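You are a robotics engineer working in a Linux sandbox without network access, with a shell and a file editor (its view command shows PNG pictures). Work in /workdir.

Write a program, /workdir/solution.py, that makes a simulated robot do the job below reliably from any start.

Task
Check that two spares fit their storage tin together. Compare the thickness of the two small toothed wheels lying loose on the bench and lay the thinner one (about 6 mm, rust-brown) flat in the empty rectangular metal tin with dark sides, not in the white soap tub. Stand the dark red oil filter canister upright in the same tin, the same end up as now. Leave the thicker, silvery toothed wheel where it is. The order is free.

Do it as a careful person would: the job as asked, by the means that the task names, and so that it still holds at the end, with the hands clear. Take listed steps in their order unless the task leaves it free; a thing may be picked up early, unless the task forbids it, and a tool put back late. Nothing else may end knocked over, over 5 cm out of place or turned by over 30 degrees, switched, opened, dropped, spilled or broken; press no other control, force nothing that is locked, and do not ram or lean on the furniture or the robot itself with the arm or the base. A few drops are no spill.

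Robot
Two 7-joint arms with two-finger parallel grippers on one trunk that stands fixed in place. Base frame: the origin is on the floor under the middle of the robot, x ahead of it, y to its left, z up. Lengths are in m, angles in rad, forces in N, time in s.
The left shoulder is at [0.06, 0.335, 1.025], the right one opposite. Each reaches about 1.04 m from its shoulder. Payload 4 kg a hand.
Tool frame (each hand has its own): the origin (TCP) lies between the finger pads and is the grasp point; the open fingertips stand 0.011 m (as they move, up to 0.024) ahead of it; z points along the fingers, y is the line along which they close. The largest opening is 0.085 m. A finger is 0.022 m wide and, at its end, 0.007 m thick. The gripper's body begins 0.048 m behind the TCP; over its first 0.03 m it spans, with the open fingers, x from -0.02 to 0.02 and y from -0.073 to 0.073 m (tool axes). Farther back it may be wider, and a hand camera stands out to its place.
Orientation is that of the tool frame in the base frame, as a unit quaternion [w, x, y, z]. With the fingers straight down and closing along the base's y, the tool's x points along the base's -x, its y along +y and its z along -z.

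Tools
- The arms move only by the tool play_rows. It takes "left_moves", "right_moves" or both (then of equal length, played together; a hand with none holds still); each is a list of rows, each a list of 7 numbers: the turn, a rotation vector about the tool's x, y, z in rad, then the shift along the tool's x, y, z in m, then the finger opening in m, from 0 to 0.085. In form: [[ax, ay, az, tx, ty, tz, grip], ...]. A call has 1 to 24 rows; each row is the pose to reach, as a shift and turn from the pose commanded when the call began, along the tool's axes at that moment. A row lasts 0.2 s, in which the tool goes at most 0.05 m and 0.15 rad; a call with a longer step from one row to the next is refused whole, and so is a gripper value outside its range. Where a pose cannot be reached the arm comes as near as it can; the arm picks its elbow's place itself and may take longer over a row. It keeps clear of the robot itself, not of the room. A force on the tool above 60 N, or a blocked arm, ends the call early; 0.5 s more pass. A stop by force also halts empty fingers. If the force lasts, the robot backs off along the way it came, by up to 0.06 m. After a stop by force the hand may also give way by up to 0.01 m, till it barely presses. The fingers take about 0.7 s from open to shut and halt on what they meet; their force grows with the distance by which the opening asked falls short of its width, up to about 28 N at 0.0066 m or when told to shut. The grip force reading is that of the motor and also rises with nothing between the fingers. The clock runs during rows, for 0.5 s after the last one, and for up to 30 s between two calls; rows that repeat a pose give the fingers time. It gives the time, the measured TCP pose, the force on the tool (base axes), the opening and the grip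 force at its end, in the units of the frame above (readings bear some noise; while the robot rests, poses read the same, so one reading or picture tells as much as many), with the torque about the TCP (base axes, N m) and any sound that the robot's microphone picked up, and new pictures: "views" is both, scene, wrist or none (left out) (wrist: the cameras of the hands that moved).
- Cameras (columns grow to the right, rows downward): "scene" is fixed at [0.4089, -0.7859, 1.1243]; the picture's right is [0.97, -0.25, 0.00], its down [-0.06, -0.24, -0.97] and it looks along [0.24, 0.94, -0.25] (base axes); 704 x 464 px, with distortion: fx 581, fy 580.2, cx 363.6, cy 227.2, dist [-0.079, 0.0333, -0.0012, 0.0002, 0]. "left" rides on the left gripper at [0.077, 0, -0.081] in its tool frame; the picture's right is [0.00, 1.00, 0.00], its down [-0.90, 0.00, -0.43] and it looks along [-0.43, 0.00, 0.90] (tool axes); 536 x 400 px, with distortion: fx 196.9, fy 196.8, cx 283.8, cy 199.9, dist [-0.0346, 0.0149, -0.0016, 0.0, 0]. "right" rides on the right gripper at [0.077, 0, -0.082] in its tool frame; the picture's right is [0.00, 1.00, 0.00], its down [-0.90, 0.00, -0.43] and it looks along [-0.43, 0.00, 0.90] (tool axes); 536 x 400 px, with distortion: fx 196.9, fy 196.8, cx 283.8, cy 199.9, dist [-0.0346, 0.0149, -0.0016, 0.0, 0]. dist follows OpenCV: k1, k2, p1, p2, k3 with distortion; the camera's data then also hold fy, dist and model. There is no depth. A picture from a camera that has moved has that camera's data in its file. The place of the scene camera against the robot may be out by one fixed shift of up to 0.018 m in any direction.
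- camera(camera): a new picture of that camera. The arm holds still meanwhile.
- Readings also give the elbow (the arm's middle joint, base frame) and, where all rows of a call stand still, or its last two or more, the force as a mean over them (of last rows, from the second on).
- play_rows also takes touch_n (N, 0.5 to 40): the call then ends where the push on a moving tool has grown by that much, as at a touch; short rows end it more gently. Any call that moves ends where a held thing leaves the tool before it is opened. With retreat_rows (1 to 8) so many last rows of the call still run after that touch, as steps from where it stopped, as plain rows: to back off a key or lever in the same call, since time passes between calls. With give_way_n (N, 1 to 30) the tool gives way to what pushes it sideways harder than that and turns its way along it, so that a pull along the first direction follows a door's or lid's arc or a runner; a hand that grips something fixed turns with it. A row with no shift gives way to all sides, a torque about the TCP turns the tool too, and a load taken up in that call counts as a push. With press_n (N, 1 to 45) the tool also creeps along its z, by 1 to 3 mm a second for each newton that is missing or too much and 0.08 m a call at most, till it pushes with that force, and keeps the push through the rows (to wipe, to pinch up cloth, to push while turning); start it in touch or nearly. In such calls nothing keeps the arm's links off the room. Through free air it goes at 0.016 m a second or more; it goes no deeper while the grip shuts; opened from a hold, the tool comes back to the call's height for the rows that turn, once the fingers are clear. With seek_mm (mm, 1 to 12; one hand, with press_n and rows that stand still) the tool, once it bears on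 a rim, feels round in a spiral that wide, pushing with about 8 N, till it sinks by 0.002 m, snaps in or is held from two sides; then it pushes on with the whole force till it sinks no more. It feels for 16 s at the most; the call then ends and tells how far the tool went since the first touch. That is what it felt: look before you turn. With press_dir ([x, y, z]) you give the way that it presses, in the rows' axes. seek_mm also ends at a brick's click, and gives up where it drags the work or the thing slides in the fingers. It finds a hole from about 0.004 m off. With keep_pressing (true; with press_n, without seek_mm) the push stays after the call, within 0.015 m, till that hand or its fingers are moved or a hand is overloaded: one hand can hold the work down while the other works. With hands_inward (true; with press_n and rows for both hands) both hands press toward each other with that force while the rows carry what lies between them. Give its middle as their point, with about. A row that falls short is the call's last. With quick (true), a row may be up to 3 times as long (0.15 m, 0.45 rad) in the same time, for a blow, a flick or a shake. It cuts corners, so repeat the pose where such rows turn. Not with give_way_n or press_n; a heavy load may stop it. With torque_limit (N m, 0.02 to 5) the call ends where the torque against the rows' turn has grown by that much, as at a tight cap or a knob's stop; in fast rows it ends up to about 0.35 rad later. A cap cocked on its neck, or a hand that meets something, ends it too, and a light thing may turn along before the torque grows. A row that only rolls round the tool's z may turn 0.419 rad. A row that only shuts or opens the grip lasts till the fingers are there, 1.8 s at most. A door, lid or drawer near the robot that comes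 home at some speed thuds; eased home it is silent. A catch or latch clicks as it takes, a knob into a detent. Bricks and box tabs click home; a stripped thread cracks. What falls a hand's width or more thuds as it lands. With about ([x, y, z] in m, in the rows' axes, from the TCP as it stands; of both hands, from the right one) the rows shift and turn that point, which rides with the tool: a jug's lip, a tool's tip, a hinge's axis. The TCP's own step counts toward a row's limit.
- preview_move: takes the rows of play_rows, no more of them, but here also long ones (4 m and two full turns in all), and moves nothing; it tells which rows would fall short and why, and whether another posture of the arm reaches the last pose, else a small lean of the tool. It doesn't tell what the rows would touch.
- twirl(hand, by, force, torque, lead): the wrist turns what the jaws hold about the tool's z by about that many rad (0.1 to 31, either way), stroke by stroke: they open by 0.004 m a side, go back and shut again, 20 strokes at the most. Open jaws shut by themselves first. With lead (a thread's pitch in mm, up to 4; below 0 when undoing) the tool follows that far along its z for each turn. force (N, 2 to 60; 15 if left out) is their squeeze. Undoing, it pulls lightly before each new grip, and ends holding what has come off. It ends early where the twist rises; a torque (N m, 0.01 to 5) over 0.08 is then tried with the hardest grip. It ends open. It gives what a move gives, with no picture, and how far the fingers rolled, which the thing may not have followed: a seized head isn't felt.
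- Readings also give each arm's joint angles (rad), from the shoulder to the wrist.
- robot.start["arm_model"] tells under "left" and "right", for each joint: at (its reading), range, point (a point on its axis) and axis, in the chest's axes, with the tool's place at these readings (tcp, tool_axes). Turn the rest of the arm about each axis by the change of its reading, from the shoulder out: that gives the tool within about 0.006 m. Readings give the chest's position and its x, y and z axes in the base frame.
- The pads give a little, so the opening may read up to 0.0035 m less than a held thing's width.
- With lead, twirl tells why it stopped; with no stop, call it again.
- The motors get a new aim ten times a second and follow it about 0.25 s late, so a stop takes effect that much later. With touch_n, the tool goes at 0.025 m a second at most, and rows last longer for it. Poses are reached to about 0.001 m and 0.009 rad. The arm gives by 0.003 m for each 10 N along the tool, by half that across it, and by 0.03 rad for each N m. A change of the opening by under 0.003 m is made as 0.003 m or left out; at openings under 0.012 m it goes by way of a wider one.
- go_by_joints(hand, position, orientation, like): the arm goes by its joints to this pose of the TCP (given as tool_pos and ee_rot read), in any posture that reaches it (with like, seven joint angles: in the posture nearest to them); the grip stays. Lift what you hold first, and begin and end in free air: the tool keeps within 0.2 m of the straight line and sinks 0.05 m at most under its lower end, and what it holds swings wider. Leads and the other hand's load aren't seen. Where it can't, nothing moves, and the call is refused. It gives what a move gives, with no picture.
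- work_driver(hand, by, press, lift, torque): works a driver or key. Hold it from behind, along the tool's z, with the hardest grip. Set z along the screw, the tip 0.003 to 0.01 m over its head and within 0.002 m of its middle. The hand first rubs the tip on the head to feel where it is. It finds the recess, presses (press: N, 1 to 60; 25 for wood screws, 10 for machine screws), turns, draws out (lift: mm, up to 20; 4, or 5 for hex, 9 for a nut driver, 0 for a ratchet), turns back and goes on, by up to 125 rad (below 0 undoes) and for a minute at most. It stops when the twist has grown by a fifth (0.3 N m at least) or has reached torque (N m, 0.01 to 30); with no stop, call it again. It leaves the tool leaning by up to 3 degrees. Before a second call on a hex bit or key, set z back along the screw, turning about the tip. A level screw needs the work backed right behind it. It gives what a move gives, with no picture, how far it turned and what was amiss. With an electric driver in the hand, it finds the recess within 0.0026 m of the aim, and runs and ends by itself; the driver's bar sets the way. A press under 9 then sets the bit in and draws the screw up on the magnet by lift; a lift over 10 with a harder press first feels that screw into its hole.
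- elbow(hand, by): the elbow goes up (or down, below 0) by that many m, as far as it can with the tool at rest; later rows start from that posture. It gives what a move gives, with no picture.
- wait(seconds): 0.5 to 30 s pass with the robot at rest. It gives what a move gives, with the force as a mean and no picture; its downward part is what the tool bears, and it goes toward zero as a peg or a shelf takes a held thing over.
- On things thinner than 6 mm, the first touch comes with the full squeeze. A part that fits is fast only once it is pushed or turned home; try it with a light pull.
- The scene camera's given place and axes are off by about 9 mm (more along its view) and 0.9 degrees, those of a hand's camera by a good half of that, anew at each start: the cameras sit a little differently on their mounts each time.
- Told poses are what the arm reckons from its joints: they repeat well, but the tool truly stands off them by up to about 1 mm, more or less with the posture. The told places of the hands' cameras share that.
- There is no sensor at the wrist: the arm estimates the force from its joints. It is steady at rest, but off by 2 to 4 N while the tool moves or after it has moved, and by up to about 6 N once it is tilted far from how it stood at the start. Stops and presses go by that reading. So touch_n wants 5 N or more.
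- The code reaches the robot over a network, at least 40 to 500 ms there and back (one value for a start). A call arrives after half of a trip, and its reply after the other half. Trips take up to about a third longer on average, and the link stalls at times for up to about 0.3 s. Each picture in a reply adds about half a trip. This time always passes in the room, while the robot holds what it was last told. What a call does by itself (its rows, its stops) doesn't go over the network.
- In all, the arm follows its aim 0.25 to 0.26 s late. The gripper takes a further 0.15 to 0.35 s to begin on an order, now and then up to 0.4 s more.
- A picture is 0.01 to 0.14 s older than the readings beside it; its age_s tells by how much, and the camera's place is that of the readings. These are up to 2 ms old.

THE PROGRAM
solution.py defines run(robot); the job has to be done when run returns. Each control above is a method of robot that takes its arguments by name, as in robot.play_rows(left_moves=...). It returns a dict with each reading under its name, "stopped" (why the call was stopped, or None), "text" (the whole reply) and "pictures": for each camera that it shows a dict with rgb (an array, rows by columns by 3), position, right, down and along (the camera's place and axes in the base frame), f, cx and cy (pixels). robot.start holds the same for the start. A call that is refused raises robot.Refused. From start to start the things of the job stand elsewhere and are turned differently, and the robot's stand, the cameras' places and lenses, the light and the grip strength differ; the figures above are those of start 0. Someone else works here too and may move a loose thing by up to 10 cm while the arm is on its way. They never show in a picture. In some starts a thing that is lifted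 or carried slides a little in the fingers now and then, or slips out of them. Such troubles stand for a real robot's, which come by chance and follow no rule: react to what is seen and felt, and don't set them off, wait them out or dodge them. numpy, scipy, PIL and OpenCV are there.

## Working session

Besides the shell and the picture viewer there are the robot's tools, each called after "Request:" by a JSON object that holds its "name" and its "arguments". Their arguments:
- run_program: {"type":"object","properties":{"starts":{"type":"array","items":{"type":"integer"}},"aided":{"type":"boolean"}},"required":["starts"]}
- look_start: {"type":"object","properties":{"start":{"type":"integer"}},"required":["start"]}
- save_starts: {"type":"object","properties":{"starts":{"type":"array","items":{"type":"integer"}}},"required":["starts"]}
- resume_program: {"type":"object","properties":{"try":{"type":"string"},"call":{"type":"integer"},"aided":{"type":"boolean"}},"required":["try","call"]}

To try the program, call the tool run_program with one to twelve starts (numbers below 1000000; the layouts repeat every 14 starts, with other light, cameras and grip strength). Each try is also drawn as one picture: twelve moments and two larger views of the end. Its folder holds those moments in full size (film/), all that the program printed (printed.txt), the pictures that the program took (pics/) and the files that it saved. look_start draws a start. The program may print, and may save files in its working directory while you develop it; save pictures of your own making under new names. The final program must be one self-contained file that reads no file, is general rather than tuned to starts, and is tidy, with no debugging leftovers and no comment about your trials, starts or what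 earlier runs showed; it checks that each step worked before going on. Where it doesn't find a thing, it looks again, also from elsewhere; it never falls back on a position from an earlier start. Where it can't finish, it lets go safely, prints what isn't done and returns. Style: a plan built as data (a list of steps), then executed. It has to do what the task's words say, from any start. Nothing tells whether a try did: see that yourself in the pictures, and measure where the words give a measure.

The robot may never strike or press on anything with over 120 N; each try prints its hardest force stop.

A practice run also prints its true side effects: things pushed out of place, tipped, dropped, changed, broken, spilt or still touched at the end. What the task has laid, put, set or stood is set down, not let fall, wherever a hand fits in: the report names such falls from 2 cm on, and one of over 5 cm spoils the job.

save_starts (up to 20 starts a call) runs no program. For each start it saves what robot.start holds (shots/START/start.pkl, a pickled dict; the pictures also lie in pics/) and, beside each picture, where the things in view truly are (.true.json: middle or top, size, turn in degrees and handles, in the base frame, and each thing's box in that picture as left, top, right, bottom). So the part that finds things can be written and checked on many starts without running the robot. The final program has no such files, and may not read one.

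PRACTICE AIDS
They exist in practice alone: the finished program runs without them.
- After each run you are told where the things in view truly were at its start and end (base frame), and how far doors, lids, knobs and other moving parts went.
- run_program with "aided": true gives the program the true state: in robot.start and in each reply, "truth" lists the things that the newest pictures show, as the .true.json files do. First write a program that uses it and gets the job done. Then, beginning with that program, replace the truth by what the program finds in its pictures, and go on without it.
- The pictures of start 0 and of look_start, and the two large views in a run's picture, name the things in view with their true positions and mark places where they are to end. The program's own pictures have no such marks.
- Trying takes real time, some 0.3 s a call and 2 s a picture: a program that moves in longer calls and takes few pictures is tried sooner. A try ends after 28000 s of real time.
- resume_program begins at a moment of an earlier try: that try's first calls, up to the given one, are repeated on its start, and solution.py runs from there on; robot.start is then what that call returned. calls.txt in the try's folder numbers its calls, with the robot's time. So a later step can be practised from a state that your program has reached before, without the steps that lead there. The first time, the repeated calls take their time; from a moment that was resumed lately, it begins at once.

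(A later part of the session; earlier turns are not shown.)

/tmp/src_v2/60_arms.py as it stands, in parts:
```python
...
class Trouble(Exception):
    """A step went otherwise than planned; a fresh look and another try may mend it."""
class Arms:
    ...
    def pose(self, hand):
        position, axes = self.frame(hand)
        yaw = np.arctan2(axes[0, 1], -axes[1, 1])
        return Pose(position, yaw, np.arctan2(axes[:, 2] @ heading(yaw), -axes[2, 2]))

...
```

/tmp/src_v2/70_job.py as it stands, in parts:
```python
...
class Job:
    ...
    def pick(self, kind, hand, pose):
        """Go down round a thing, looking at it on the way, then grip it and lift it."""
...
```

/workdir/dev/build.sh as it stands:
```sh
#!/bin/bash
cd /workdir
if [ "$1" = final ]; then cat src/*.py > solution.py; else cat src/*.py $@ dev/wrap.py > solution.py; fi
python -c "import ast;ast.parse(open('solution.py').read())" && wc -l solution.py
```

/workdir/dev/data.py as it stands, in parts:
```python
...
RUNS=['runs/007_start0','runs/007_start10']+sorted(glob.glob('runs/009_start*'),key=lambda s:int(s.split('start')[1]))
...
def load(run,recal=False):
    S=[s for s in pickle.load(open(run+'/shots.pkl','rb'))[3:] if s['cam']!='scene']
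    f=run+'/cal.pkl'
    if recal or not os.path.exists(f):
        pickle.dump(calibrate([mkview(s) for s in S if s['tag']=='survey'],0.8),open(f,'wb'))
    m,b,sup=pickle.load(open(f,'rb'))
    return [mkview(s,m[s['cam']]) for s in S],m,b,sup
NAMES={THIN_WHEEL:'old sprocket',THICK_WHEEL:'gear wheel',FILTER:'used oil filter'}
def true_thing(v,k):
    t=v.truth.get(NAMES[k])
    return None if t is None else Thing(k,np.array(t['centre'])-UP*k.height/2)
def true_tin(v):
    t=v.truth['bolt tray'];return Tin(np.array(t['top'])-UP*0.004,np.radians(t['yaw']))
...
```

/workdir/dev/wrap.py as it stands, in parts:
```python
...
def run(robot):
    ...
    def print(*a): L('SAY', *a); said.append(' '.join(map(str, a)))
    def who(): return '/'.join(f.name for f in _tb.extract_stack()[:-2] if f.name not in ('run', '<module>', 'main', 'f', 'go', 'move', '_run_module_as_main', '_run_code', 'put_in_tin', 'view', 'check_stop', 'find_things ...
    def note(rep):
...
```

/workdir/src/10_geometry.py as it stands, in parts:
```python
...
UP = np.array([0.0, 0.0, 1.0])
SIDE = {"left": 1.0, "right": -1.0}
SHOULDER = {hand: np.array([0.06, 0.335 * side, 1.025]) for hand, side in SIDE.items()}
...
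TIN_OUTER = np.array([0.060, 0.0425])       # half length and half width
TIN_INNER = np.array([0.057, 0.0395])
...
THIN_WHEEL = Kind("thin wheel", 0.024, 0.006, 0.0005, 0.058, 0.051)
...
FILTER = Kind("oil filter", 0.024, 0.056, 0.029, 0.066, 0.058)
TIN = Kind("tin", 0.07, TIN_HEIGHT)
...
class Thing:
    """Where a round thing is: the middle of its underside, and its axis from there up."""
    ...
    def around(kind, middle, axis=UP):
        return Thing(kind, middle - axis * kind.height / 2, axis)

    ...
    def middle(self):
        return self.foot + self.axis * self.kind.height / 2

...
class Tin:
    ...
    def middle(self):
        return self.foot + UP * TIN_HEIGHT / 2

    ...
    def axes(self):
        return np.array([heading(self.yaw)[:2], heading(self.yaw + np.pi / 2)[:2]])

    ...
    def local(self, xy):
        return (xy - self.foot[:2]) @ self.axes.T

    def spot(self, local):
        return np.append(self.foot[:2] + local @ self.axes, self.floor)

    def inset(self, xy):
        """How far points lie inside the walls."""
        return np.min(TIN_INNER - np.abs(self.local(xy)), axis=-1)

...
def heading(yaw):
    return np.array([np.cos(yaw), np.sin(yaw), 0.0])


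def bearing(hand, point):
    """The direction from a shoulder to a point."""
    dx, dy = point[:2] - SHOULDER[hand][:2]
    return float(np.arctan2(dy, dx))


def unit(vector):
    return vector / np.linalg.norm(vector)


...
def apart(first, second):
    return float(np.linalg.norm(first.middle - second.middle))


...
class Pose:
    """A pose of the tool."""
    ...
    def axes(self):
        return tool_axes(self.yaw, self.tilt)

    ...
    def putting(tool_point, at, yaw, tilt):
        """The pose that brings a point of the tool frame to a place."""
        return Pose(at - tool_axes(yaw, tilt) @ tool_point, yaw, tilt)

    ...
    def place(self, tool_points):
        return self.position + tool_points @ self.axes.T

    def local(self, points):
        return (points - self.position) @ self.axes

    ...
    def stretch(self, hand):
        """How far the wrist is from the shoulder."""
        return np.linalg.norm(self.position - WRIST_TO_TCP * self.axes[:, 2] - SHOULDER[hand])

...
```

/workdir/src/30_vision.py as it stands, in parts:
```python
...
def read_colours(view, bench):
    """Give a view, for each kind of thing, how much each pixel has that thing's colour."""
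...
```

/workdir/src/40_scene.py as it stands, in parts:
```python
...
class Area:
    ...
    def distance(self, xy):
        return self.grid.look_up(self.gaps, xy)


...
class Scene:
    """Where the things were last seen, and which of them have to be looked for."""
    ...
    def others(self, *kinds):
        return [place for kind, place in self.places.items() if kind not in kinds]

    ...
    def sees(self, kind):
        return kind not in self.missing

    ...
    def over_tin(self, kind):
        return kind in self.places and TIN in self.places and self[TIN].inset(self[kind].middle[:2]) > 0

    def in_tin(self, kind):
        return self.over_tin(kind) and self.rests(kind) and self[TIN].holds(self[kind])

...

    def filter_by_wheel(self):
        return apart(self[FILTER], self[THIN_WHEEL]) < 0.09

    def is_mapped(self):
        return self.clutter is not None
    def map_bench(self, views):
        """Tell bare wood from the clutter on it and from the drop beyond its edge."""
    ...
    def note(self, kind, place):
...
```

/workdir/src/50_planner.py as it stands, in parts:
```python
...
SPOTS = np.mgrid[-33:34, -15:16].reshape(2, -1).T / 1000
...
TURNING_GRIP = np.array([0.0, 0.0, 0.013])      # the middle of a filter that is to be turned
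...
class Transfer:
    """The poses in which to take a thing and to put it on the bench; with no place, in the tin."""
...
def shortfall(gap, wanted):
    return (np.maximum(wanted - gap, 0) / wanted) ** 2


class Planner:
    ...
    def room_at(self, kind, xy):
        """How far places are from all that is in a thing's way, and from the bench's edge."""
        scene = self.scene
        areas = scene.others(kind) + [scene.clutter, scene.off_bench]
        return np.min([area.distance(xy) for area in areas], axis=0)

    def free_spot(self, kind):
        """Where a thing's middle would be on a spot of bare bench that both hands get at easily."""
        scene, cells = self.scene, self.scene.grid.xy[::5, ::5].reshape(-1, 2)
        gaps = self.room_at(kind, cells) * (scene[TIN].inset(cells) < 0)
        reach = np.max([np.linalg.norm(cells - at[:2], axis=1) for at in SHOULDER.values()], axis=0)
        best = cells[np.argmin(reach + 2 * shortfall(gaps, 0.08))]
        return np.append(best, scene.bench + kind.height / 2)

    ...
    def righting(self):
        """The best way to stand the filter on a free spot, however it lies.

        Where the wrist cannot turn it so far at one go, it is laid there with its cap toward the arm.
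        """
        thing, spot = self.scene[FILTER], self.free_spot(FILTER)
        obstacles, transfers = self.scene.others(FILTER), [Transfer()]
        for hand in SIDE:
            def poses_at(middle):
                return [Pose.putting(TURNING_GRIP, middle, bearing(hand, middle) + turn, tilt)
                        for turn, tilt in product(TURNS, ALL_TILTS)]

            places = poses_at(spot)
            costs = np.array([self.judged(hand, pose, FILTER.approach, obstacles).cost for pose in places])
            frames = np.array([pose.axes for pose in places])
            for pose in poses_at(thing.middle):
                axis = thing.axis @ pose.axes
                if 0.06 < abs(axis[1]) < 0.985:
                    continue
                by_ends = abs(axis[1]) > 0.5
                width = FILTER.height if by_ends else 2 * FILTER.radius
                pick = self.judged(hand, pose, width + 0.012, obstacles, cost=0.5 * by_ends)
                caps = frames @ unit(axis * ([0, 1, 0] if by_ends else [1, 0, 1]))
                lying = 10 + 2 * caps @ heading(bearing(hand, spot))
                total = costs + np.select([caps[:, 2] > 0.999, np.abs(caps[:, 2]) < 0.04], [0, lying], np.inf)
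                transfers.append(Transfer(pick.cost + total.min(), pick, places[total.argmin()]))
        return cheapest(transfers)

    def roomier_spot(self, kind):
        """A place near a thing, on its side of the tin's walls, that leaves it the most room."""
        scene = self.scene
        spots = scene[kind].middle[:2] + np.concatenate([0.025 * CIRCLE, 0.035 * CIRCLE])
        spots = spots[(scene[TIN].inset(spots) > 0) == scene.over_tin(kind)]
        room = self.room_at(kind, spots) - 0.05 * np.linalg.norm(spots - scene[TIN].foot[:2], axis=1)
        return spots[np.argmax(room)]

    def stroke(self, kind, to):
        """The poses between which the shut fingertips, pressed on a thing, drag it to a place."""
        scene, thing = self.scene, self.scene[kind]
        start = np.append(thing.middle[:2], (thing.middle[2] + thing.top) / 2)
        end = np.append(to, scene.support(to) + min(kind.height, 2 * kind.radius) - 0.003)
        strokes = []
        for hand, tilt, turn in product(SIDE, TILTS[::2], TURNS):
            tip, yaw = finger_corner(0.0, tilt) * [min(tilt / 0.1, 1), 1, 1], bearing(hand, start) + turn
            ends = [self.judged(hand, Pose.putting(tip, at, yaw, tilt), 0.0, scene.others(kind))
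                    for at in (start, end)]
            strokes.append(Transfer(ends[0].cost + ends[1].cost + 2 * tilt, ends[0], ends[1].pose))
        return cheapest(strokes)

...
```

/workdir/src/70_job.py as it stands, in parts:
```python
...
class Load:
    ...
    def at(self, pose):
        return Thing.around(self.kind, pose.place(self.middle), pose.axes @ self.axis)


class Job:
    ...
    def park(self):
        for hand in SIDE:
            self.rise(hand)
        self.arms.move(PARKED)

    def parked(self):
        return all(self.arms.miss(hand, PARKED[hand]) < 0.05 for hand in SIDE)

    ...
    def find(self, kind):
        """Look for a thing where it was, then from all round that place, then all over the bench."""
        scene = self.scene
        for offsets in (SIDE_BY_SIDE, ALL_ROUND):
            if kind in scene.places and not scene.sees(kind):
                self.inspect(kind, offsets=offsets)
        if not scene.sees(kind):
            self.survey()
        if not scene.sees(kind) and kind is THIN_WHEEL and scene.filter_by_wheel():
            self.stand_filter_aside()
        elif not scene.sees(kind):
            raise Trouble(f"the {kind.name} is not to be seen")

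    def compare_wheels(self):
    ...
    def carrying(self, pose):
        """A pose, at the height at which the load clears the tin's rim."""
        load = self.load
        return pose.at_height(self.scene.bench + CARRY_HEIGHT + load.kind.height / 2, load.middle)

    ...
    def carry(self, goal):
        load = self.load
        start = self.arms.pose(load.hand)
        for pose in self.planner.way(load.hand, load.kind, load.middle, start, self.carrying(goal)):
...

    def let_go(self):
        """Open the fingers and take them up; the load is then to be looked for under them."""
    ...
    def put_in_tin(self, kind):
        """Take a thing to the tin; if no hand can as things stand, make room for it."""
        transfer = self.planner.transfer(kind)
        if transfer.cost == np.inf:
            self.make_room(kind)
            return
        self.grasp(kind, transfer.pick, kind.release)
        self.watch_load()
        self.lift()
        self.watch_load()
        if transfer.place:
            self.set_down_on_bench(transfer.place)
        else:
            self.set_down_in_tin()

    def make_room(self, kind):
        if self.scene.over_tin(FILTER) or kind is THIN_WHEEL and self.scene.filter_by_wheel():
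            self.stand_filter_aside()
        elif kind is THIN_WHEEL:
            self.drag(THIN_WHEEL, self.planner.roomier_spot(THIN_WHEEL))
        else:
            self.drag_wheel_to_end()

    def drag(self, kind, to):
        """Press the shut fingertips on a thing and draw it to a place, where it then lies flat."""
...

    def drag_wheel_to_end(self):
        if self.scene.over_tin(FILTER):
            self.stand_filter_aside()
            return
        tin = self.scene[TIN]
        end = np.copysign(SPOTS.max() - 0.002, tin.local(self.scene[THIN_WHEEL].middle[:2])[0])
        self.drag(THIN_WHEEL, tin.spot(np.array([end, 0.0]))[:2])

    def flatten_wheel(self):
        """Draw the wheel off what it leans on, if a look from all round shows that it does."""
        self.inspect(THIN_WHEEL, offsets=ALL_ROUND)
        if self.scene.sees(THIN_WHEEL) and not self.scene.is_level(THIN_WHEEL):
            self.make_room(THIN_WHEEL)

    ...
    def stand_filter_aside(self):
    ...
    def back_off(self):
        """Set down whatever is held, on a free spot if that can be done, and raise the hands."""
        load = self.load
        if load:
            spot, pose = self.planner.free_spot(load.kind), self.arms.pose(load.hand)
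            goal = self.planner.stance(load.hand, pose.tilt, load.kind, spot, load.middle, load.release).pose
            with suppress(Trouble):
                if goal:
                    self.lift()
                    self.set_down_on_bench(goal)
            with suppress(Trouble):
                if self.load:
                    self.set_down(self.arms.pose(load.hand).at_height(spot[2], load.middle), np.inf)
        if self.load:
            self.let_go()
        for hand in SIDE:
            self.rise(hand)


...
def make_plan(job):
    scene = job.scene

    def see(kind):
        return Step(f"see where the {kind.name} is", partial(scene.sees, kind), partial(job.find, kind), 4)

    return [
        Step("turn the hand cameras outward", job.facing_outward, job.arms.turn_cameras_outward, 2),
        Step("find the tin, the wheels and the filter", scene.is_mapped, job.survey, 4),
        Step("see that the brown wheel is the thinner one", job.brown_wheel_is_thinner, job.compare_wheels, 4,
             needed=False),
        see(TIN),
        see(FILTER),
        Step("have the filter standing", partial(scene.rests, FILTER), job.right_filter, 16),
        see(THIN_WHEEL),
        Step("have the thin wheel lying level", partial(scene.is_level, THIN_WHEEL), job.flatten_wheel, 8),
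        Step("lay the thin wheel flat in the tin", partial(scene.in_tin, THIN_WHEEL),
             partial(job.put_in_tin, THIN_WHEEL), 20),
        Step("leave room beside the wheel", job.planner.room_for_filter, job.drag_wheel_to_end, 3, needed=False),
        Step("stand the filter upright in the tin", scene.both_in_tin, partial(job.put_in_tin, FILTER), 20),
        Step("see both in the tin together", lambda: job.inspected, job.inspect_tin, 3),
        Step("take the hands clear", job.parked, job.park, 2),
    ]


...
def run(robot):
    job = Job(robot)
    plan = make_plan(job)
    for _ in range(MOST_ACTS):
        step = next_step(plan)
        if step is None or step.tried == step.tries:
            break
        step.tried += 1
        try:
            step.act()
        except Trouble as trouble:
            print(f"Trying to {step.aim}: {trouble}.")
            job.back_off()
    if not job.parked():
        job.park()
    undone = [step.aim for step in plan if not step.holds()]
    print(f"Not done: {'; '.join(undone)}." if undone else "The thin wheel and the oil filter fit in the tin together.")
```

```bash
cd /workdir && cat > dev/sub.py <<'EOF'
def sub(p,pairs):
    p='/workdir/src/'+p;s=open(p).read()
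    for a,b in pairs:
        assert s.count(a)==1,(p,a,s.count(a))
        s=s.replace(a,b)
    open(p,'w').write(s)
EOF
cd dev && python - <<'EOF'
from sub import sub
sub('70_job.py',[
('''            self.make_room(kind)
''','''            self.make_room()
'''),
('''    def make_room(self, kind):
        if self.scene.over_tin(FILTER) or kind is THIN_WHEEL and self.scene.filter_by_wheel():
            self.stand_filter_aside()
        elif kind is THIN_WHEEL:
            self.drag(THIN_WHEEL, self.planner.roomier_spot(THIN_WHEEL))
        else:
            self.drag_wheel_to_end()
''','''    def make_room(self):
        """Take the filter out of the tin; with it out, drag the wheel to where it is better off."""
        scene = self.scene
        if scene.over_tin(FILTER):
            self.stand_filter_aside()
        elif scene.in_tin(THIN_WHEEL):
            self.drag(THIN_WHEEL, self.planner.nearer_end(THIN_WHEEL))
        else:
            self.drag(THIN_WHEEL, self.planner.roomier_spot(THIN_WHEEL))
'''),
('''    def drag_wheel_to_end(self):
        if self.scene.over_tin(FILTER):
            self.stand_filter_aside()
            return
        tin = self.scene[TIN]
        end = np.copysign(SPOTS.max() - 0.002, tin.local(self.scene[THIN_WHEEL].middle[:2])[0])
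        self.drag(THIN_WHEEL, tin.spot(np.array([end, 0.0]))[:2])

''',''),
('''            self.make_room(THIN_WHEEL)''','''            self.make_room()'''),
('job.drag_wheel_to_end, 3','job.make_room, 3'),
('''        if not scene.sees(kind) and kind is THIN_WHEEL and scene.filter_by_wheel():
            self.stand_filter_aside()
        elif not scene.sees(kind):
            raise Trouble(f"the {kind.name} is not to be seen")
''','''        if not scene.sees(kind):
            if kind is THIN_WHEEL and apart(scene[FILTER], scene[kind]) < 0.07:
                self.stand_filter_aside()
            raise Trouble(f"the {kind.name} is hidden or gone")
'''),
('''            job.back_off()
    if not job.parked():
        job.park()
''','''            with suppress(Trouble):
                job.back_off()
    if not job.parked():
        with suppress(Trouble):
            job.park()
'''),
])
sub('40_scene.py',[('''    def filter_by_wheel(self):
        return apart(self[FILTER], self[THIN_WHEEL]) < 0.09

''','')])
sub('50_planner.py',[('''    def stroke(self''','''    def nearer_end(self, kind):
        tin = self.scene[TIN]
        along = np.copysign(SPOTS.max() - 0.002, tin.local(self.scene[kind].middle[:2])[0])
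        return tin.spot(np.array([along, 0.0]))[:2]

    def stroke(self''')])
EOF
cd .. && cat > dev/t_right.py <<'EOF'
from data import *
from multiprocessing import Pool
def scene_of(r):
    f=r+'/scene.pkl'
    V,m,b,sup=load(r);S=[v for v in V if v.tag=='survey']
    for v in S: read_colours(v,b)
    sc=Scene();sc.bench=b
    for k in NAMES: sc.note(k,true_thing(S[-1],k))
    sc.note(TIN,true_tin(S[-1]));sc.map_bench(S);return sc
def do(r):
    sc=scene_of(r);P=Planner(sc);tin=sc[TIN];rng=np.random.default_rng(len(r)+int(tin.yaw*100)%1000);out=[]
    sc.places[THIN_WHEEL]=Thing(THIN_WHEEL,tin.spot(np.array([0.027,0])))
    for trial in range(5):
        if trial<3:
            w=rng.integers(4);d=tin.yaw+w*np.pi/2+rng.uniform(-.4,.4);c=tin.foot+heading(d)*(TIN_OUTER[w%2]+rng.uniform(.035,.07))+UP*.024;ax=heading(d+rng.uniform(-.3,.3));tag='out'
        elif trial==3:
            c=tin.spot(rng.uniform(-1,1,2)*[.025,.008])+UP*.028;ax=heading(rng.uniform(0,6.3));tag='in'
        else:
            c=tin.foot+heading(tin.yaw)*.11+UP*.028;ax=-UP;tag='down'
        sc.places[FILTER]=Thing.around(FILTER,c,ax);seq=[];t0=time.time()
        for k in range(5):
            T=P.righting();th=sc[FILTER]
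            if T.cost==np.inf:
                to=P.roomier_spot(FILTER);S=P.stroke(FILTER,to);seq.append(f'drag{S.cost:.1f}');sc.places[FILTER]=Thing.around(FILTER,np.append(to,th.middle[2]),th.axis);continue
            a=T.place.axes@(th.axis@T.pick.pose.axes);h=T.pick.hand
            seq.append(f"{h[0]} c{T.cost:.1f} w{T.pick.opening*1000:.0f} ({np.degrees(T.pick.pose.yaw-bearing(h,th.middle)):.0f},{np.degrees(T.pick.pose.tilt):.0f})->({np.degrees(T.place.yaw-bearing(h,T.place.position)):.0f},{np.degrees(T.place.tilt):.0f})")
            if a[2]>.9: break
            m=T.place.place(TURNING_GRIP);sc.places[FILTER]=Thing.around(FILTER,m-UP*.004,unit(a*[1,1,0]))
        out.append(f"{r[9:]:8}{tag:4} "+' | '.join(seq)+f' {(time.time()-t0)/len(seq):.1f}s')
    return out
if __name__=='__main__':
    for o in Pool(2).map(do,RUNS[:8]): print('\n'.join(o))
EOF
cd /workdir && OMP_NUM_THREADS=1 PYTHONPATH=dev python dev/t_right.py
```

```text
Traceback (most recent call last):
  File "/workdir/dev/t_right.py", line 1, in <module>
    from data import *
  File "/workdir/dev/data.py", line 3, in <module>
    from mont import mont,label
  File "/workdir/dev/mont.py", line 1, in <module>
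    import pickle,sys,cv2,numpy as np
ModuleNotFoundError: No module named 'cv2'
```

```bash
cd /workdir && OMP_NUM_THREADS=1 python dev/t_right.py
```

```text
start0  out  l c9.1 w68 (0,28)->(73,0) | l c1.4 w60 (-13,56)->(-86,-32) 0.6s
start0  out  r c11.0 w60 (-27,16)->(80,16) | l c1.5 w60 (-40,56)->(-86,-32) 0.6s
start0  out  r c1.4 w60 (-93,-36)->(0,52) 0.6s
start0  in   drag0.2 | r c9.8 w68 (47,20)->(-67,12) | r c1.5 w60 (20,52)->(-99,-36) 0.7s
start0  down l c11.8 w60 (40,56)->(-86,-32) | l c1.4 w60 (93,-36)->(0,52) 0.8s
start10 out  l c30.3 w60 (-20,60)->(-74,60) | l c9.1 w68 (13,12)->(-60,20) | l c8.1 w60 (33,12)->(-0,12) | l c8.1 w60 (0,12)->(-0,12) | l c8.1 w60 (0,12)->(-0,12) 0.5s
start10 out  l c8.2 w60 (-27,20)->(0,20) | l c8.1 w60 (0,12)->(-0,12) | l c8.1 w60 (0,12)->(-0,12) | l c8.1 w60 (0,12)->(-0,12) | l c8.1 w60 (0,12)->(-0,12) 0.5s
start10 out  l c8.3 w60 (-27,24)->(0,24) | l c8.1 w60 (0,12)->(-0,12) | l c8.1 w60 (0,12)->(-0,12) | l c8.1 w60 (0,12)->(-0,12) | l c8.1 w60 (0,12)->(-0,12) 0.5s
start10 in   drag2.0 | drag2.0 | drag1.9 | drag1.9 | drag1.9 0.6s
start10 down drag1.5 | drag1.4 | drag1.2 | drag1.1 | drag0.8 0.8s
start2  out  r c16.8 w60 (-13,44)->(-54,44) | r c9.7 w68 (33,24)->(-47,32) | r c8.6 w60 (47,32)->(0,32) | r c8.2 w60 (0,20)->(0,20) | r c8.2 w60 (0,20)->(0,20) 0.5s
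start2  out  l c9.4 w68 (-40,20)->(-60,24) | l c8.1 w60 (20,12)->(0,12) | l c8.1 w60 (0,12)->(0,12) | l c8.1 w60 (0,12)->(0,12) | l c8.1 w60 (0,12)->(0,12) 0.5s
start2  out  l c9.9 w60 (13,16)->(-0,16) | l c8.1 w60 (0,12)->(0,12) | l c8.1 w60 (0,12)->(0,12) | l c8.1 w60 (0,12)->(0,12) | l c8.1 w60 (0,12)->(0,12) 0.5s
start2  in   drag1.7 | l c15.4 w68 (27,48)->(-60,24) | l c8.1 w60 (27,12)->(0,12) | l c8.1 w60 (0,12)->(0,12) | l c8.1 w60 (0,12)->(0,12) 0.5s
start2  down drag0.5 | drag0.8 | drag0.7 | drag0.8 | drag0.8 1.0s
start3  out  l c9.6 w68 (-13,20)->(-60,28) | r c8.2 w60 (-13,20)->(0,20) | r c8.2 w60 (0,20)->(0,20) | r c8.2 w60 (0,20)->(0,20) | r c8.2 w60 (0,20)->(0,20) 0.4s
start3  out  l c8.5 w60 (53,12)->(0,12) | l c8.1 w60 (0,16)->(0,16) | l c8.1 w60 (0,16)->(0,16) | l c8.1 w60 (0,16)->(0,16) | l c8.1 w60 (0,16)->(0,16) 0.5s
start3  out  r c9.0 w60 (27,44)->(0,44) | r c8.2 w60 (0,20)->(0,20) | r c8.2 w60 (0,20)->(0,20) | r c8.2 w60 (0,20)->(0,20) | r c8.2 w60 (0,20)->(0,20) 0.5s
start3  in   drag1.2 | drag1.3 | drag1.3 | drag1.3 | drag1.3 0.6s
start3  down l c12.8 w60 (-100,-36)->(67,52) | l c9.3 w68 (-20,16)->(60,28) | l c8.2 w60 (-33,16)->(0,16) | l c8.1 w60 (0,16)->(0,16) | l c8.1 w60 (0,16)->(0,16) 0.5s
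start4  out  r c2.3 w60 (-53,52)->(99,-36) 0.5s
start4  out  l c12.4 w60 (-7,40)->(40,40) | r c9.6 w68 (73,28)->(-67,20) | r c2.2 w60 (33,52)->(99,-36) 0.5s
start4  out  l c9.7 w68 (7,16)->(47,44) | l c8.8 w60 (-40,36)->(0,36) | r c2.3 w60 (-47,52)->(99,-36) 0.5s
start4  in   r c15.1 w68 (7,36)->(67,20) | r c2.2 w60 (-27,52)->(99,-36) 0.5s
start4  down r c13.1 w60 (20,52)->(-99,-36) | l c9.0 w60 (-47,44)->(0,44) | r c2.3 w60 (-53,52)->(99,-36) 0.5s
start5  out  r c18.4 w60 (-33,28)->(-80,28) | r c9.0 w68 (7,4)->(-74,12) | l c1.5 w60 (-100,-36)->(0,52) 0.6s
start5  out  l c9.6 w68 (-27,32)->(73,0) | l c1.4 w60 (-7,56)->(-86,-32) 0.6s
start5  out  l c14.1 w60 (40,44)->(-87,44) | l c1.4 w60 (-87,-32)->(0,56) 0.6s
start5  in   drag0.8 | l c11.9 w68 (-20,20)->(73,0) | l c1.5 w60 (-27,56)->(-86,-32) 0.7s
start5  down l c13.1 w60 (20,52)->(86,-36) | l c1.4 w60 (-93,-36)->(0,52) 0.7s
start6  out  r c8.2 w60 (-7,20)->(0,20) | r c8.0 w60 (0,8)->(0,8) | r c8.0 w60 (0,8)->(0,8) | r c8.0 w60 (0,8)->(0,8) | r c8.0 w60 (0,8)->(0,8) 0.5s
start6  out  r c8.2 w60 (7,20)->(0,20) | r c8.0 w60 (0,8)->(0,8) | r c8.0 w60 (0,8)->(0,8) | r c8.0 w60 (0,8)->(0,8) | r c8.0 w60 (0,8)->(0,8) 0.5s
start6  out  l c8.8 w60 (-73,24)->(0,24) | l c8.0 w60 (0,8)->(-0,8) | l c8.0 w60 (0,8)->(-0,8) | l c8.0 w60 (0,8)->(-0,8) | l c8.0 w60 (0,8)->(-0,8) 0.5s
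start6  in   drag1.1 | l c16.0 w68 (33,20)->(60,16) | l c8.1 w60 (-20,8)->(-0,8) | l c8.0 w60 (0,8)->(-0,8) | l c8.0 w60 (0,8)->(-0,8) 0.5s
start6  down l c12.4 w60 (100,-36)->(-74,52) | r c8.3 w60 (53,12)->(0,12) | r c8.0 w60 (0,8)->(0,8) | r c8.0 w60 (0,8)->(0,8) | r c8.0 w60 (0,8)->(0,8) 0.6s
start7  out  l c6.1 w60 (7,60)->(-100,-28) 0.5s
start7  out  r c49.0 w60 (-7,44)->(61,44) | l c1.8 w60 (-67,52)->(-99,-36) 0.5s
start7  out  r c18.5 w60 (-27,40)->(61,40) | l c1.8 w60 (-67,52)->(-99,-36) 0.5s
start7  in   drag0.9 | l c3.1 w60 (-53,56)->(-99,-32) 0.6s
start7  down l c28.5 w60 (13,52)->(93,-36) | r c8.3 w60 (40,20)->(0,20) | l c1.7 w60 (53,52)->(-99,-36) 0.6s
```

```bash
cd /workdir/dev && python - <<'EOF'
from sub import sub
sub('50_planner.py',[
('''    def free_spot(self, kind):
        """Where a thing's middle would be on a spot of bare bench that both hands get at easily."""
        scene, cells = self.scene, self.scene.grid.xy[::5, ::5].reshape(-1, 2)
        gaps = self.room_at(kind, cells) * (scene[TIN].inset(cells) < 0)
        reach = np.max([np.linalg.norm(cells - at[:2], axis=1) for at in SHOULDER.values()], axis=0)
        best = cells[np.argmin(reach + 2 * shortfall(gaps, 0.08))]
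''','''    def free_spot(self, kind, hands=SIDE):
        """Where a thing's middle would be on a spot of bare bench that some hands get at easily."""
        scene, cells = self.scene, self.scene.grid.xy[::5, ::5].reshape(-1, 2)
        gaps = self.room_at(kind, cells) * (scene[TIN].inset(cells) < 0)
        reach = np.max([np.linalg.norm(cells - SHOULDER[hand][:2], axis=1) for hand in hands], axis=0)
        best = cells[np.argmin(reach + 2 * shortfall(gaps, 0.08))]
'''),
('''        thing, spot = self.scene[FILTER], self.free_spot(FILTER)
        obstacles, transfers = self.scene.others(FILTER), [Transfer()]
        for hand in SIDE:
''','''        thing, obstacles, transfers = self.scene[FILTER], self.scene.others(FILTER), [Transfer()]
        for hand in SIDE:
'''),
('''            places = poses_at(spot)
''','''            spot = self.free_spot(FILTER, [hand])
            places = poses_at(spot)
'''),
])
EOF
cd .. && sed -i "s/^    return out$/    return [f\"spots {[np.round(P.free_spot(FILTER,[h])[:2],2).tolist() for h in SIDE]} {P.free_spot(FILTER)[:2]} tin {np.round(tin.foot[:2],2)} {np.degrees(tin.yaw):.0f}\"]+out/; s/RUNS\[:8\]/RUNS[1:7]/" dev/t_right.py && OMP_NUM_THREADS=1 python dev/t_right.py
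```

```text
spots [[0.76, 0.33], [0.76, -0.34]] [0.76 0.1 ] tin [0.88 0.06] -122
start10 out  l c30.1 w60 (-20,60)->(81,60) | l c8.9 w68 (0,4)->(73,8) | l c1.6 w60 (-27,52)->(-99,-36) 0.6s
start10 out  l c1.6 w60 (-27,52)->(-99,-36) 0.6s
start10 out  l c1.6 w60 (-27,52)->(-99,-36) 0.6s
start10 in   drag2.0 | drag2.0 | drag1.9 | drag1.9 | drag1.9 0.7s
start10 down r c11.9 w60 (0,56)->(-93,-32) | r c8.8 w60 (-93,4)->(0,4) | r c1.5 w60 (0,52)->(-99,-36) 0.7s
spots [[0.76, 0.33], [0.76, -0.34]] [0.76 0.06] tin [ 0.85 -0.05] 180
start2  out  r c16.2 w60 (-13,44)->(-81,44) | r c8.9 w68 (7,4)->(-73,8) | r c1.5 w60 (20,52)->(-99,-36) 0.6s
start2  out  r c9.2 w60 (-7,8)->(-0,8) | r c1.5 w60 (0,52)->(-99,-36) 0.6s
start2  out  r c9.9 w60 (-40,16)->(0,16) | r c1.5 w60 (0,52)->(-99,-36) 0.6s
start2  in   drag1.7 | l c15.2 w68 (27,48)->(-73,8) | l c1.5 w60 (13,52)->(-99,-36) 0.6s
start2  down l c12.2 w60 (-33,52)->(-99,-36) | l c8.9 w68 (-7,4)->(73,8) | l c1.5 w60 (-20,52)->(-99,-36) 0.7s
spots [[0.76, 0.36], [0.76, -0.34]] [0.76 0.04] tin [0.85 0.24] -175
start3  out  r c1.7 w60 (40,60)->(-100,-28) 0.6s
start3  out  r c1.8 w60 (7,60)->(-100,-28) 0.6s
start3  out  r c1.6 w60 (27,52)->(-99,-36) 0.6s
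start3  in   drag1.2 | drag1.3 | drag1.3 | drag1.3 | drag1.3 0.7s
start3  down r c11.9 w60 (0,56)->(-93,-32) | r c8.8 w60 (-93,4)->(0,4) | r c1.5 w60 (0,52)->(-99,-36) 0.7s
spots [[0.76, 0.33], [0.76, -0.34]] [ 0.76 -0.13] tin [0.82 0.09] 85
start4  out  l c1.5 w60 (0,52)->(-99,-36) 0.6s
start4  out  l c11.4 w60 (-7,36)->(-81,36) | l c8.9 w68 (7,4)->(-73,8) | l c1.5 w60 (20,52)->(-99,-36) 0.6s
start4  out  l c9.0 w68 (7,16)->(73,8) | l c1.5 w60 (-13,52)->(-99,-36) 0.6s
start4  in   l c14.9 w68 (47,40)->(73,8) | l c1.5 w60 (-20,52)->(-99,-36) 0.6s
start4  down l c11.9 w60 (-27,56)->(-93,-32) | l c8.8 w60 (-93,4)->(0,4) | l c1.5 w60 (0,52)->(-99,-36) 0.7s
spots [[0.66, 0.33], [0.65, -0.34]] [0.66 0.04] tin [ 0.77 -0.05] -49
start5  out  r c17.9 w60 (-33,28)->(-101,28) | r c1.5 w60 (-100,-36)->(0,52) 0.7s
start5  out  l c9.6 w68 (-27,32)->(73,0) | l c1.2 w60 (-7,52)->(66,-36) 0.7s
start5  out  r c13.8 w60 (0,44)->(-101,44) | r c1.5 w60 (-100,-36)->(0,52) 0.7s
start5  in   drag0.8 | l c11.9 w68 (-20,20)->(73,0) | l c1.2 w60 (-27,52)->(66,-36) 0.7s
start5  down r c12.1 w60 (-20,52)->(59,-36) | r c1.4 w60 (60,56)->(59,-32) 0.8s
spots [[0.71, 0.33], [0.71, -0.34]] [7.10000000e-01 5.55111512e-16] tin [0.81 0.12] 122
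start6  out  r c1.4 w60 (-7,56)->(79,-32) 0.7s
start6  out  r c1.4 w60 (7,56)->(79,-32) 0.6s
start6  out  l c1.7 w60 (-73,56)->(-79,-32) 0.7s
start6  in   drag1.1 | l c15.9 w68 (33,20)->(73,0) | l c1.4 w60 (-7,56)->(-79,-32) 0.7s
start6  down l c11.0 w60 (0,60)->(-73,-28) | l c1.7 w60 (-73,56)->(-79,-32) 0.8s
```

```bash
cd /workdir/dev && python - <<'EOF'
from sub import sub
sub('50_planner.py',[
('''        thing, obstacles, transfers = self.scene[FILTER], self.scene.others(FILTER), [Transfer()]
''','''        thing, obstacles, transfers = self.scene[FILTER], self.scene.others(FILTER), [Transfer()]
        margin = 0.008 if self.scene.over_tin(FILTER) else 0.014
'''),
('width + 0.012, obstacles','width + margin, obstacles')])
EOF
cat > exp6.py <<'EOF'


def _prepare(robot, L, truth):
    rng = np.random.default_rng(int(abs(robot.start['left_tool_pos'][0]) * 1e4))
    todo = {THIN_WHEEL, FILTER}; real = Job.set_down_in_tin; find = Job.find; pend = []
    N = {THIN_WHEEL: 'old sprocket', FILTER: 'used oil filter'}
    def fake(job):
        k = job.load.kind
        if k not in todo: return real(job)
        sc = job.scene; tin = sc[TIN]; h = job.load.hand; inset = rng.uniform(-0.02, 0.02)
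        for _ in range(300):
            ax = rng.integers(2); loc = rng.uniform(-1, 1, 2) * (TIN_INNER - 0.008); loc[ax] = rng.choice([-1, 1]) * (TIN_INNER[ax] + 0.0015 - inset)
            p = job.arms.pose(h); goal = job.carrying(Pose.putting(job.load.middle, tin.spot(loc), bearing(h, tin.foot), p.tilt)); xy = tin.spot(loc)[:2]
            if goal.stretch(h) < 0.725 and min(o.distance(xy) for o in sc.others(k, TIN, THIN_WHEEL)) > 0.06 and sc.off_bench.distance(xy) > 0.07: break
        job.carry(goal); todo.discard(k); job.let_go(); pend.append(k)
        raise Trouble('DROP')
    def f(job, kind):
        find(job, kind)
        if kind in pend:
            pend.remove(kind); t = truth[N[kind]]; c = np.array(t['centre'])
            print(f": [{kind.name[:3]} {np.round(job.scene[TIN].local(c[:2]) * 1000)} z{(c[2] - .8) * 1000:.0f} t{t['tilt']}]")
    Job.set_down_in_tin = fake; Job.find = f
    for name in ('drag', 'stand_filter_aside'):
        def g(job, *a, _r=getattr(Job, name), _n=name): print(': ' + _n[:5]); return _r(job, *a)
        setattr(Job, name, g)
EOF
cd .. && sed -i "s/'put_in_tin', 'view', 'check_stop', 'find_things', 'views_of'/'put_in_tin', 'view', 'check_stop', 'views_of', 'g', 'fake', 'set_down_in_tin'/" dev/wrap.py && dev/build.sh dev/exp6.py
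```

```text
1710 solution.py
```

Request:
{"name": "run_program", "arguments": {"starts": [32,33,34,35,36,37], "aided": true}}

```text
start 32: the program ran to its end; ended at 79 s after 35 calls; force stops 0; side effects: tray bit is still touched; picture: runs/013_start32/film.png
truly, at the start (base frame, m): old sprocket middle [0.742, -0.289, 0.803], turned 31.0 degrees; bolt tray top [0.822, 0.093, 0.804], turned 85.0 degrees; used oil filter middle [0.809, 0.241, 0.828], turned 94.0 degrees
truly, at the end (base frame, m): old sprocket middle [0.742, -0.29, 0.844], turned 31.0 degrees; bolt tray top [0.822, 0.093, 0.804], turned 85.0 degrees; used oil filter middle [0.809, 0.241, 0.828], turned 94.0 degrees; new inner tube valve middle [0.974, -0.19, 0.836], turned -90.0 degrees; gear wheel middle [0.75, -0.02, 0.806], turned -90.0 degrees; new inner tube middle [1.094, -0.19, 0.819]; soap brush middle [1.11, -0.22, 0.808], turned -90.0 degrees; tin of bolts middle [0.822, 0.093, 0.814], turned 85.0 degrees; sponge middle [1.02, -0.59, 0.816]
truly, parts that move: fourteenth length of the rear tyre bead turns from 0 (shut) to 85 (open) degrees: -0 at the start, -0 to -0 on the way, -0 at the end; left bench drawer slides from 0 (shut) to 330 (open) mm: 0 at the start, 0 to 0 on the way, 0 at the end; right bench drawer slides from 0 (shut) to 330 (open) mm: 0 at the start, 0 to 0 on the way, 0 at the end
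t=79 views=17  7/12 mm. EXC )
                                   ~~~~~~~~~~^^^^^^
  File "solution.py", line 788, in rests
    return self.is_level(kind) and self.raised(self[kind]) < 0.005
           ~~~~~~~~~~~~~^^^^^^
  File "solution.py", line 784, in is_level
    return kind in self.places and self[kind].lean < LEVEL
                                   ^^^^^^^^^^^^^^^
AttributeError: 'Tin' object has no attribute 'lean'

start 33: the program ran to its end; ended at 74 s after 35 calls; force stops 0; side effects: tray bit is still touched; picture: runs/013_start33/film.png
truly, at the start (base frame, m): old sprocket middle [0.655, -0.367, 0.803], turned -119.0 degrees; bolt tray top [0.771, -0.052, 0.804], turned -49.0 degrees; used oil filter middle [0.673, 0.167, 0.828], turned -9.0 degrees; gear wheel middle [0.65, -0.07, 0.806], turned -90.0 degrees; tin of bolts middle [0.771, -0.052, 0.814], turned -49.0 degrees; new inner tube valve middle [0.874, -0.24, 0.836], turned -90.0 degrees
truly, at the end (base frame, m): old sprocket middle [0.655, -0.367, 0.844], turned -119.0 degrees; bolt tray top [0.771, -0.052, 0.804], turned -49.0 degrees; used oil filter middle [0.673, 0.167, 0.828], turned -9.0 degrees; new inner tube valve middle [0.874, -0.24, 0.836], turned -90.0 degrees; gear wheel middle [0.65, -0.07, 0.806], turned -90.0 degrees; tin of bolts middle [0.771, -0.052, 0.814], turned -49.0 degrees; new inner tube middle [0.994, -0.24, 0.819]
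truly, parts that move: fourteenth length of the rear tyre bead turns from 0 (shut) to 85 (open) degrees: -0 at the start, -0 to -0 on the way, -0 at the end; thirteenth length of the rear tyre bead turns from 0 (shut) to 85 (open) degrees: -0 at the start, -0 to -0 on the way, -0 at the end; left bench drawer slides from 0 (shut) to 330 (open) mm: 0 at the start, 0 to 0 on the way, 0 at the end; twelfth length of the rear tyre bead turns from 0 (shut) to 85 (open) degrees: -0 at the start, -0 to -0 on the way, -0 at the end; fifteenth length of the rear tyre bead turns from 0 (shut) to 85 (open) degrees: -0 at the start, -0 to -0 on the way, -0 at the end; right bench drawer slides from 0 (shut) to 330 (open) mm: 0 at the start, 0 to 0 on the way, 0 at the end
t=74 views=17  6/12 mm. EXC )
                                   ~~~~~~~~~~^^^^^^
  File "solution.py", line 788, in rests
    return self.is_level(kind) and self.raised(self[kind]) < 0.005
           ~~~~~~~~~~~~~^^^^^^
  File "solution.py", line 784, in is_level
    return kind in self.places and self[kind].lean < LEVEL
                                   ^^^^^^^^^^^^^^^
AttributeError: 'Tin' object has no attribute 'lean'

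start 34: the program ran to its end; ended at 77 s after 35 calls; force stops 0; side effects: tray bit is still touched; picture: runs/013_start34/film.png
truly, at the start (base frame, m): old sprocket middle [0.723, -0.316, 0.803], turned 171.0 degrees; bolt tray top [0.808, 0.12, 0.804], turned 122.0 degrees; used oil filter middle [0.863, 0.242, 0.828], turned -137.0 degrees
truly, at the end (base frame, m): old sprocket middle [0.723, -0.317, 0.844], turned 171.0 degrees; bolt tray top [0.808, 0.12, 0.804], turned 122.0 degrees; used oil filter middle [0.863, 0.242, 0.828], turned -137.0 degrees; gear wheel middle [0.7, -0.12, 0.806], turned -90.0 degrees; new inner tube valve middle [0.924, -0.29, 0.836], turned -90.0 degrees; new inner tube middle [1.044, -0.29, 0.819]; soap brush middle [1.06, -0.32, 0.808], turned -90.0 degrees
truly, parts that move: thirteenth length of the rear tyre bead turns from 0 (shut) to 85 (open) degrees: -0 at the start, -0 to -0 on the way, -0 at the end; fourteenth length of the rear tyre bead turns from 0 (shut) to 85 (open) degrees: -0 at the start, -0 to -0 on the way, -0 at the end; left bench drawer slides from 0 (shut) to 330 (open) mm: 0 at the start, 0 to 0 on the way, 0 at the end; twelfth length of the rear tyre bead turns from 0 (shut) to 85 (open) degrees: -0 at the start, -0 to -0 on the way, -0 at the end; fifteenth length of the rear tyre bead turns from 0 (shut) to 85 (open) degrees: -0 at the start, -0 to -0 on the way, -0 at the end; eleventh length of the rear tyre bead turns from 0 (shut) to 85 (open) degrees: -0 at the start, -0 to -0 on the way, -0 at the end; sixteenth length of the rear tyre bead turns from 0 (shut) to 85 (open) degrees: -0 at the start, -0 to -0 on the way, -0 at the end; right bench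 drawer slides from 0 (shut) to 330 (open) mm: 0 at the start, 0 to 0 on the way, 0 at the end
t=77 views=17  7/12 mm. EXC )
                                   ~~~~~~~~~~^^^^^^
  File "solution.py", line 788, in rests
    return self.is_level(kind) and self.raised(self[kind]) < 0.005
           ~~~~~~~~~~~~~^^^^^^
  File "solution.py", line 784, in is_level
    return kind in self.places and self[kind].lean < LEVEL
                                   ^^^^^^^^^^^^^^^
AttributeError: 'Tin' object has no attribute 'lean'

start 35: the program ran to its end; ended at 84 s after 35 calls; force stops 0; side effects: tray bit is still touched; picture: runs/013_start35/film.png
truly, at the start (base frame, m): old sprocket middle [0.733, -0.237, 0.803], turned 122.0 degrees; bolt tray top [0.812, -0.056, 0.804], turned -4.0 degrees; used oil filter middle [0.838, 0.216, 0.828], turned 11.0 degrees; gear wheel middle [0.7, -0.02, 0.806], turned -90.0 degrees
truly, at the end (base frame, m): old sprocket middle [0.732, -0.237, 0.845], turned 122.0 degrees; bolt tray top [0.812, -0.056, 0.804], turned -4.0 degrees; used oil filter middle [0.838, 0.216, 0.828], turned 11.0 degrees; new inner tube valve middle [0.924, -0.19, 0.836], turned -90.0 degrees; tin of bolts middle [0.812, -0.056, 0.814], turned -4.0 degrees; gear wheel middle [0.7, -0.02, 0.806], turned -90.0 degrees; new inner tube middle [1.044, -0.19, 0.819]; soap brush middle [1.06, -0.22, 0.808], turned -90.0 degrees; sponge middle [0.97, -0.59, 0.816]
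truly, parts that move: fourteenth length of the rear tyre bead turns from 0 (shut) to 85 (open) degrees: -0 at the start, -0 to -0 on the way, -0 at the end; thirteenth length of the rear tyre bead turns from 0 (shut) to 85 (open) degrees: -0 at the start, -0 to -0 on the way, -0 at the end; left bench drawer slides from 0 (shut) to 330 (open) mm: 0 at the start, 0 to 0 on the way, 0 at the end; fifteenth length of the rear tyre bead turns from 0 (shut) to 85 (open) degrees: -0 at the start, -0 to -0 on the way, -0 at the end; twelfth length of the rear tyre bead turns from 0 (shut) to 85 (open) degrees: -0 at the start, -0 to -0 on the way, -0 at the end; sixteenth length of the rear tyre bead turns from 0 (shut) to 85 (open) degrees: -0 at the start, -0 to -0 on the way, -0 at the end
t=83 views=17  6/12 mm. EXC )
                                   ~~~~~~~~~~^^^^^^
  File "solution.py", line 788, in rests
    return self.is_level(kind) and self.raised(self[kind]) < 0.005
           ~~~~~~~~~~~~~^^^^^^
  File "solution.py", line 784, in is_level
    return kind in self.places and self[kind].lean < LEVEL
                                   ^^^^^^^^^^^^^^^
AttributeError: 'Tin' object has no attribute 'lean'

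start 36: the program ran to its end; ended at 89 s after 35 calls; force stops 0; side effects: tray bit is still touched; picture: runs/013_start36/film.png
truly, at the start (base frame, m): old sprocket middle [0.808, -0.338, 0.803], turned -19.0 degrees; bolt tray top [0.838, -0.016, 0.804], turned 79.0 degrees; used oil filter middle [0.69, 0.086, 0.828], turned -61.0 degrees; gear wheel middle [0.7, -0.12, 0.806], turned -90.0 degrees
truly, at the end (base frame, m): old sprocket middle [0.809, -0.338, 0.843], turned -19.0 degrees; bolt tray top [0.838, -0.016, 0.804], turned 79.0 degrees; used oil filter middle [0.69, 0.086, 0.828], turned -61.0 degrees; new inner tube valve middle [0.924, -0.29, 0.836], turned -90.0 degrees; gear wheel middle [0.7, -0.12, 0.806], turned -90.0 degrees; new inner tube middle [1.044, -0.29, 0.819]; soap brush middle [1.06, -0.32, 0.808], turned -90.0 degrees; tin of bolts middle [0.838, -0.016, 0.814], turned 79.0 degrees; sponge middle [0.97, -0.69, 0.816]
truly, parts that move: thirteenth length of the rear tyre bead turns from 0 (shut) to 85 (open) degrees: -0 at the start, -0 to -0 on the way, -0 at the end; fourteenth length of the rear tyre bead turns from 0 (shut) to 85 (open) degrees: -0 at the start, -0 to -0 on the way, -0 at the end; left bench drawer slides from 0 (shut) to 330 (open) mm: 0 at the start, 0 to 0 on the way, 0 at the end; twelfth length of the rear tyre bead turns from 0 (shut) to 85 (open) degrees: -0 at the start, -0 to -0 on the way, -0 at the end; fifteenth length of the rear tyre bead turns from 0 (shut) to 85 (open) degrees: -0 at the start, -0 to -0 on the way, -0 at the end; sixteenth length of the rear tyre bead turns from 0 (shut) to 85 (open) degrees: -0 at the start, -0 to -0 on the way,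 -0 at the end
t=88 views=17  7/12 mm. EXC )
                                   ~~~~~~~~~~^^^^^^
  File "solution.py", line 788, in rests
    return self.is_level(kind) and self.raised(self[kind]) < 0.005
           ~~~~~~~~~~~~~^^^^^^
  File "solution.py", line 784, in is_level
    return kind in self.places and self[kind].lean < LEVEL
                                   ^^^^^^^^^^^^^^^
AttributeError: 'Tin' object has no attribute 'lean'

start 37: the program ran to its end; ended at 72 s after 35 calls; force stops 0; side effects: tray bit is still touched; picture: runs/013_start37/film.png
truly, at the start (base frame, m): old sprocket middle [0.892, -0.347, 0.803], turned 133.0 degrees; bolt tray top [0.767, -0.003, 0.804], turned -83.0 degrees; used oil filter middle [0.852, 0.114, 0.828], turned 167.0 degrees; gear wheel middle [0.75, -0.12, 0.806], turned -90.0 degrees
truly, at the end (base frame, m): old sprocket middle [0.892, -0.349, 0.844], turned 132.0 degrees; bolt tray top [0.767, -0.003, 0.804], turned -83.0 degrees; used oil filter middle [0.852, 0.114, 0.828], turned 167.0 degrees; new inner tube valve pin middle [0.974, -0.29, 0.871], slid to -0.0 (shut 0.0, open 0.002); new inner tube valve middle [0.974, -0.29, 0.836], turned -90.0 degrees; new inner tube middle [1.094, -0.29, 0.819]; soap brush middle [1.11, -0.32, 0.808], turned -90.0 degrees; gear wheel middle [0.75, -0.12, 0.806], turned -90.0 degrees; tin of bolts middle [0.767, -0.003, 0.814], turned -83.0 degrees
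truly, parts that move: thirteenth length of the rear tyre bead turns from 0 (shut) to 85 (open) degrees: -0 at the start, -0 to -0 on the way, -0 at the end; left bench drawer slides from 0 (shut) to 330 (open) mm: 0 at the start, 0 to 0 on the way, 0 at the end; fourteenth length of the rear tyre bead turns from 0 (shut) to 85 (open) degrees: -0 at the start, -0 to -0 on the way, -0 at the end; twelfth length of the rear tyre bead turns from 0 (shut) to 85 (open) degrees: -0 at the start, -0 to -0 on the way, -0 at the end; fifteenth length of the rear tyre bead turns from 0 (shut) to 85 (open) degrees: -0 at the start, -0 to -0 on the way, -0 at the end; eleventh length of the rear tyre bead turns from 0 (shut) to 85 (open) degrees: -0 at the start, -0 to -0 on the way, -0 at the end; new inner tube valve pin slides from 0 (shut) to 2 (open) mm: -0 at the start, -0 to -0 on the way, -0 at the end
t=72 views=17  6/12 mm. EXC )
                                   ~~~~~~~~~~^^^^^^
  File "solution.py", line 788, in rests
    return self.is_level(kind) and self.raised(self[kind]) < 0.005
           ~~~~~~~~~~~~~^^^^^^
  File "solution.py", line 784, in is_level
    return kind in self.places and self[kind].lean < LEVEL
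                                   ^^^^^^^^^^^^^^^
AttributeError: 'Tin' object has no attribute 'lean'
```

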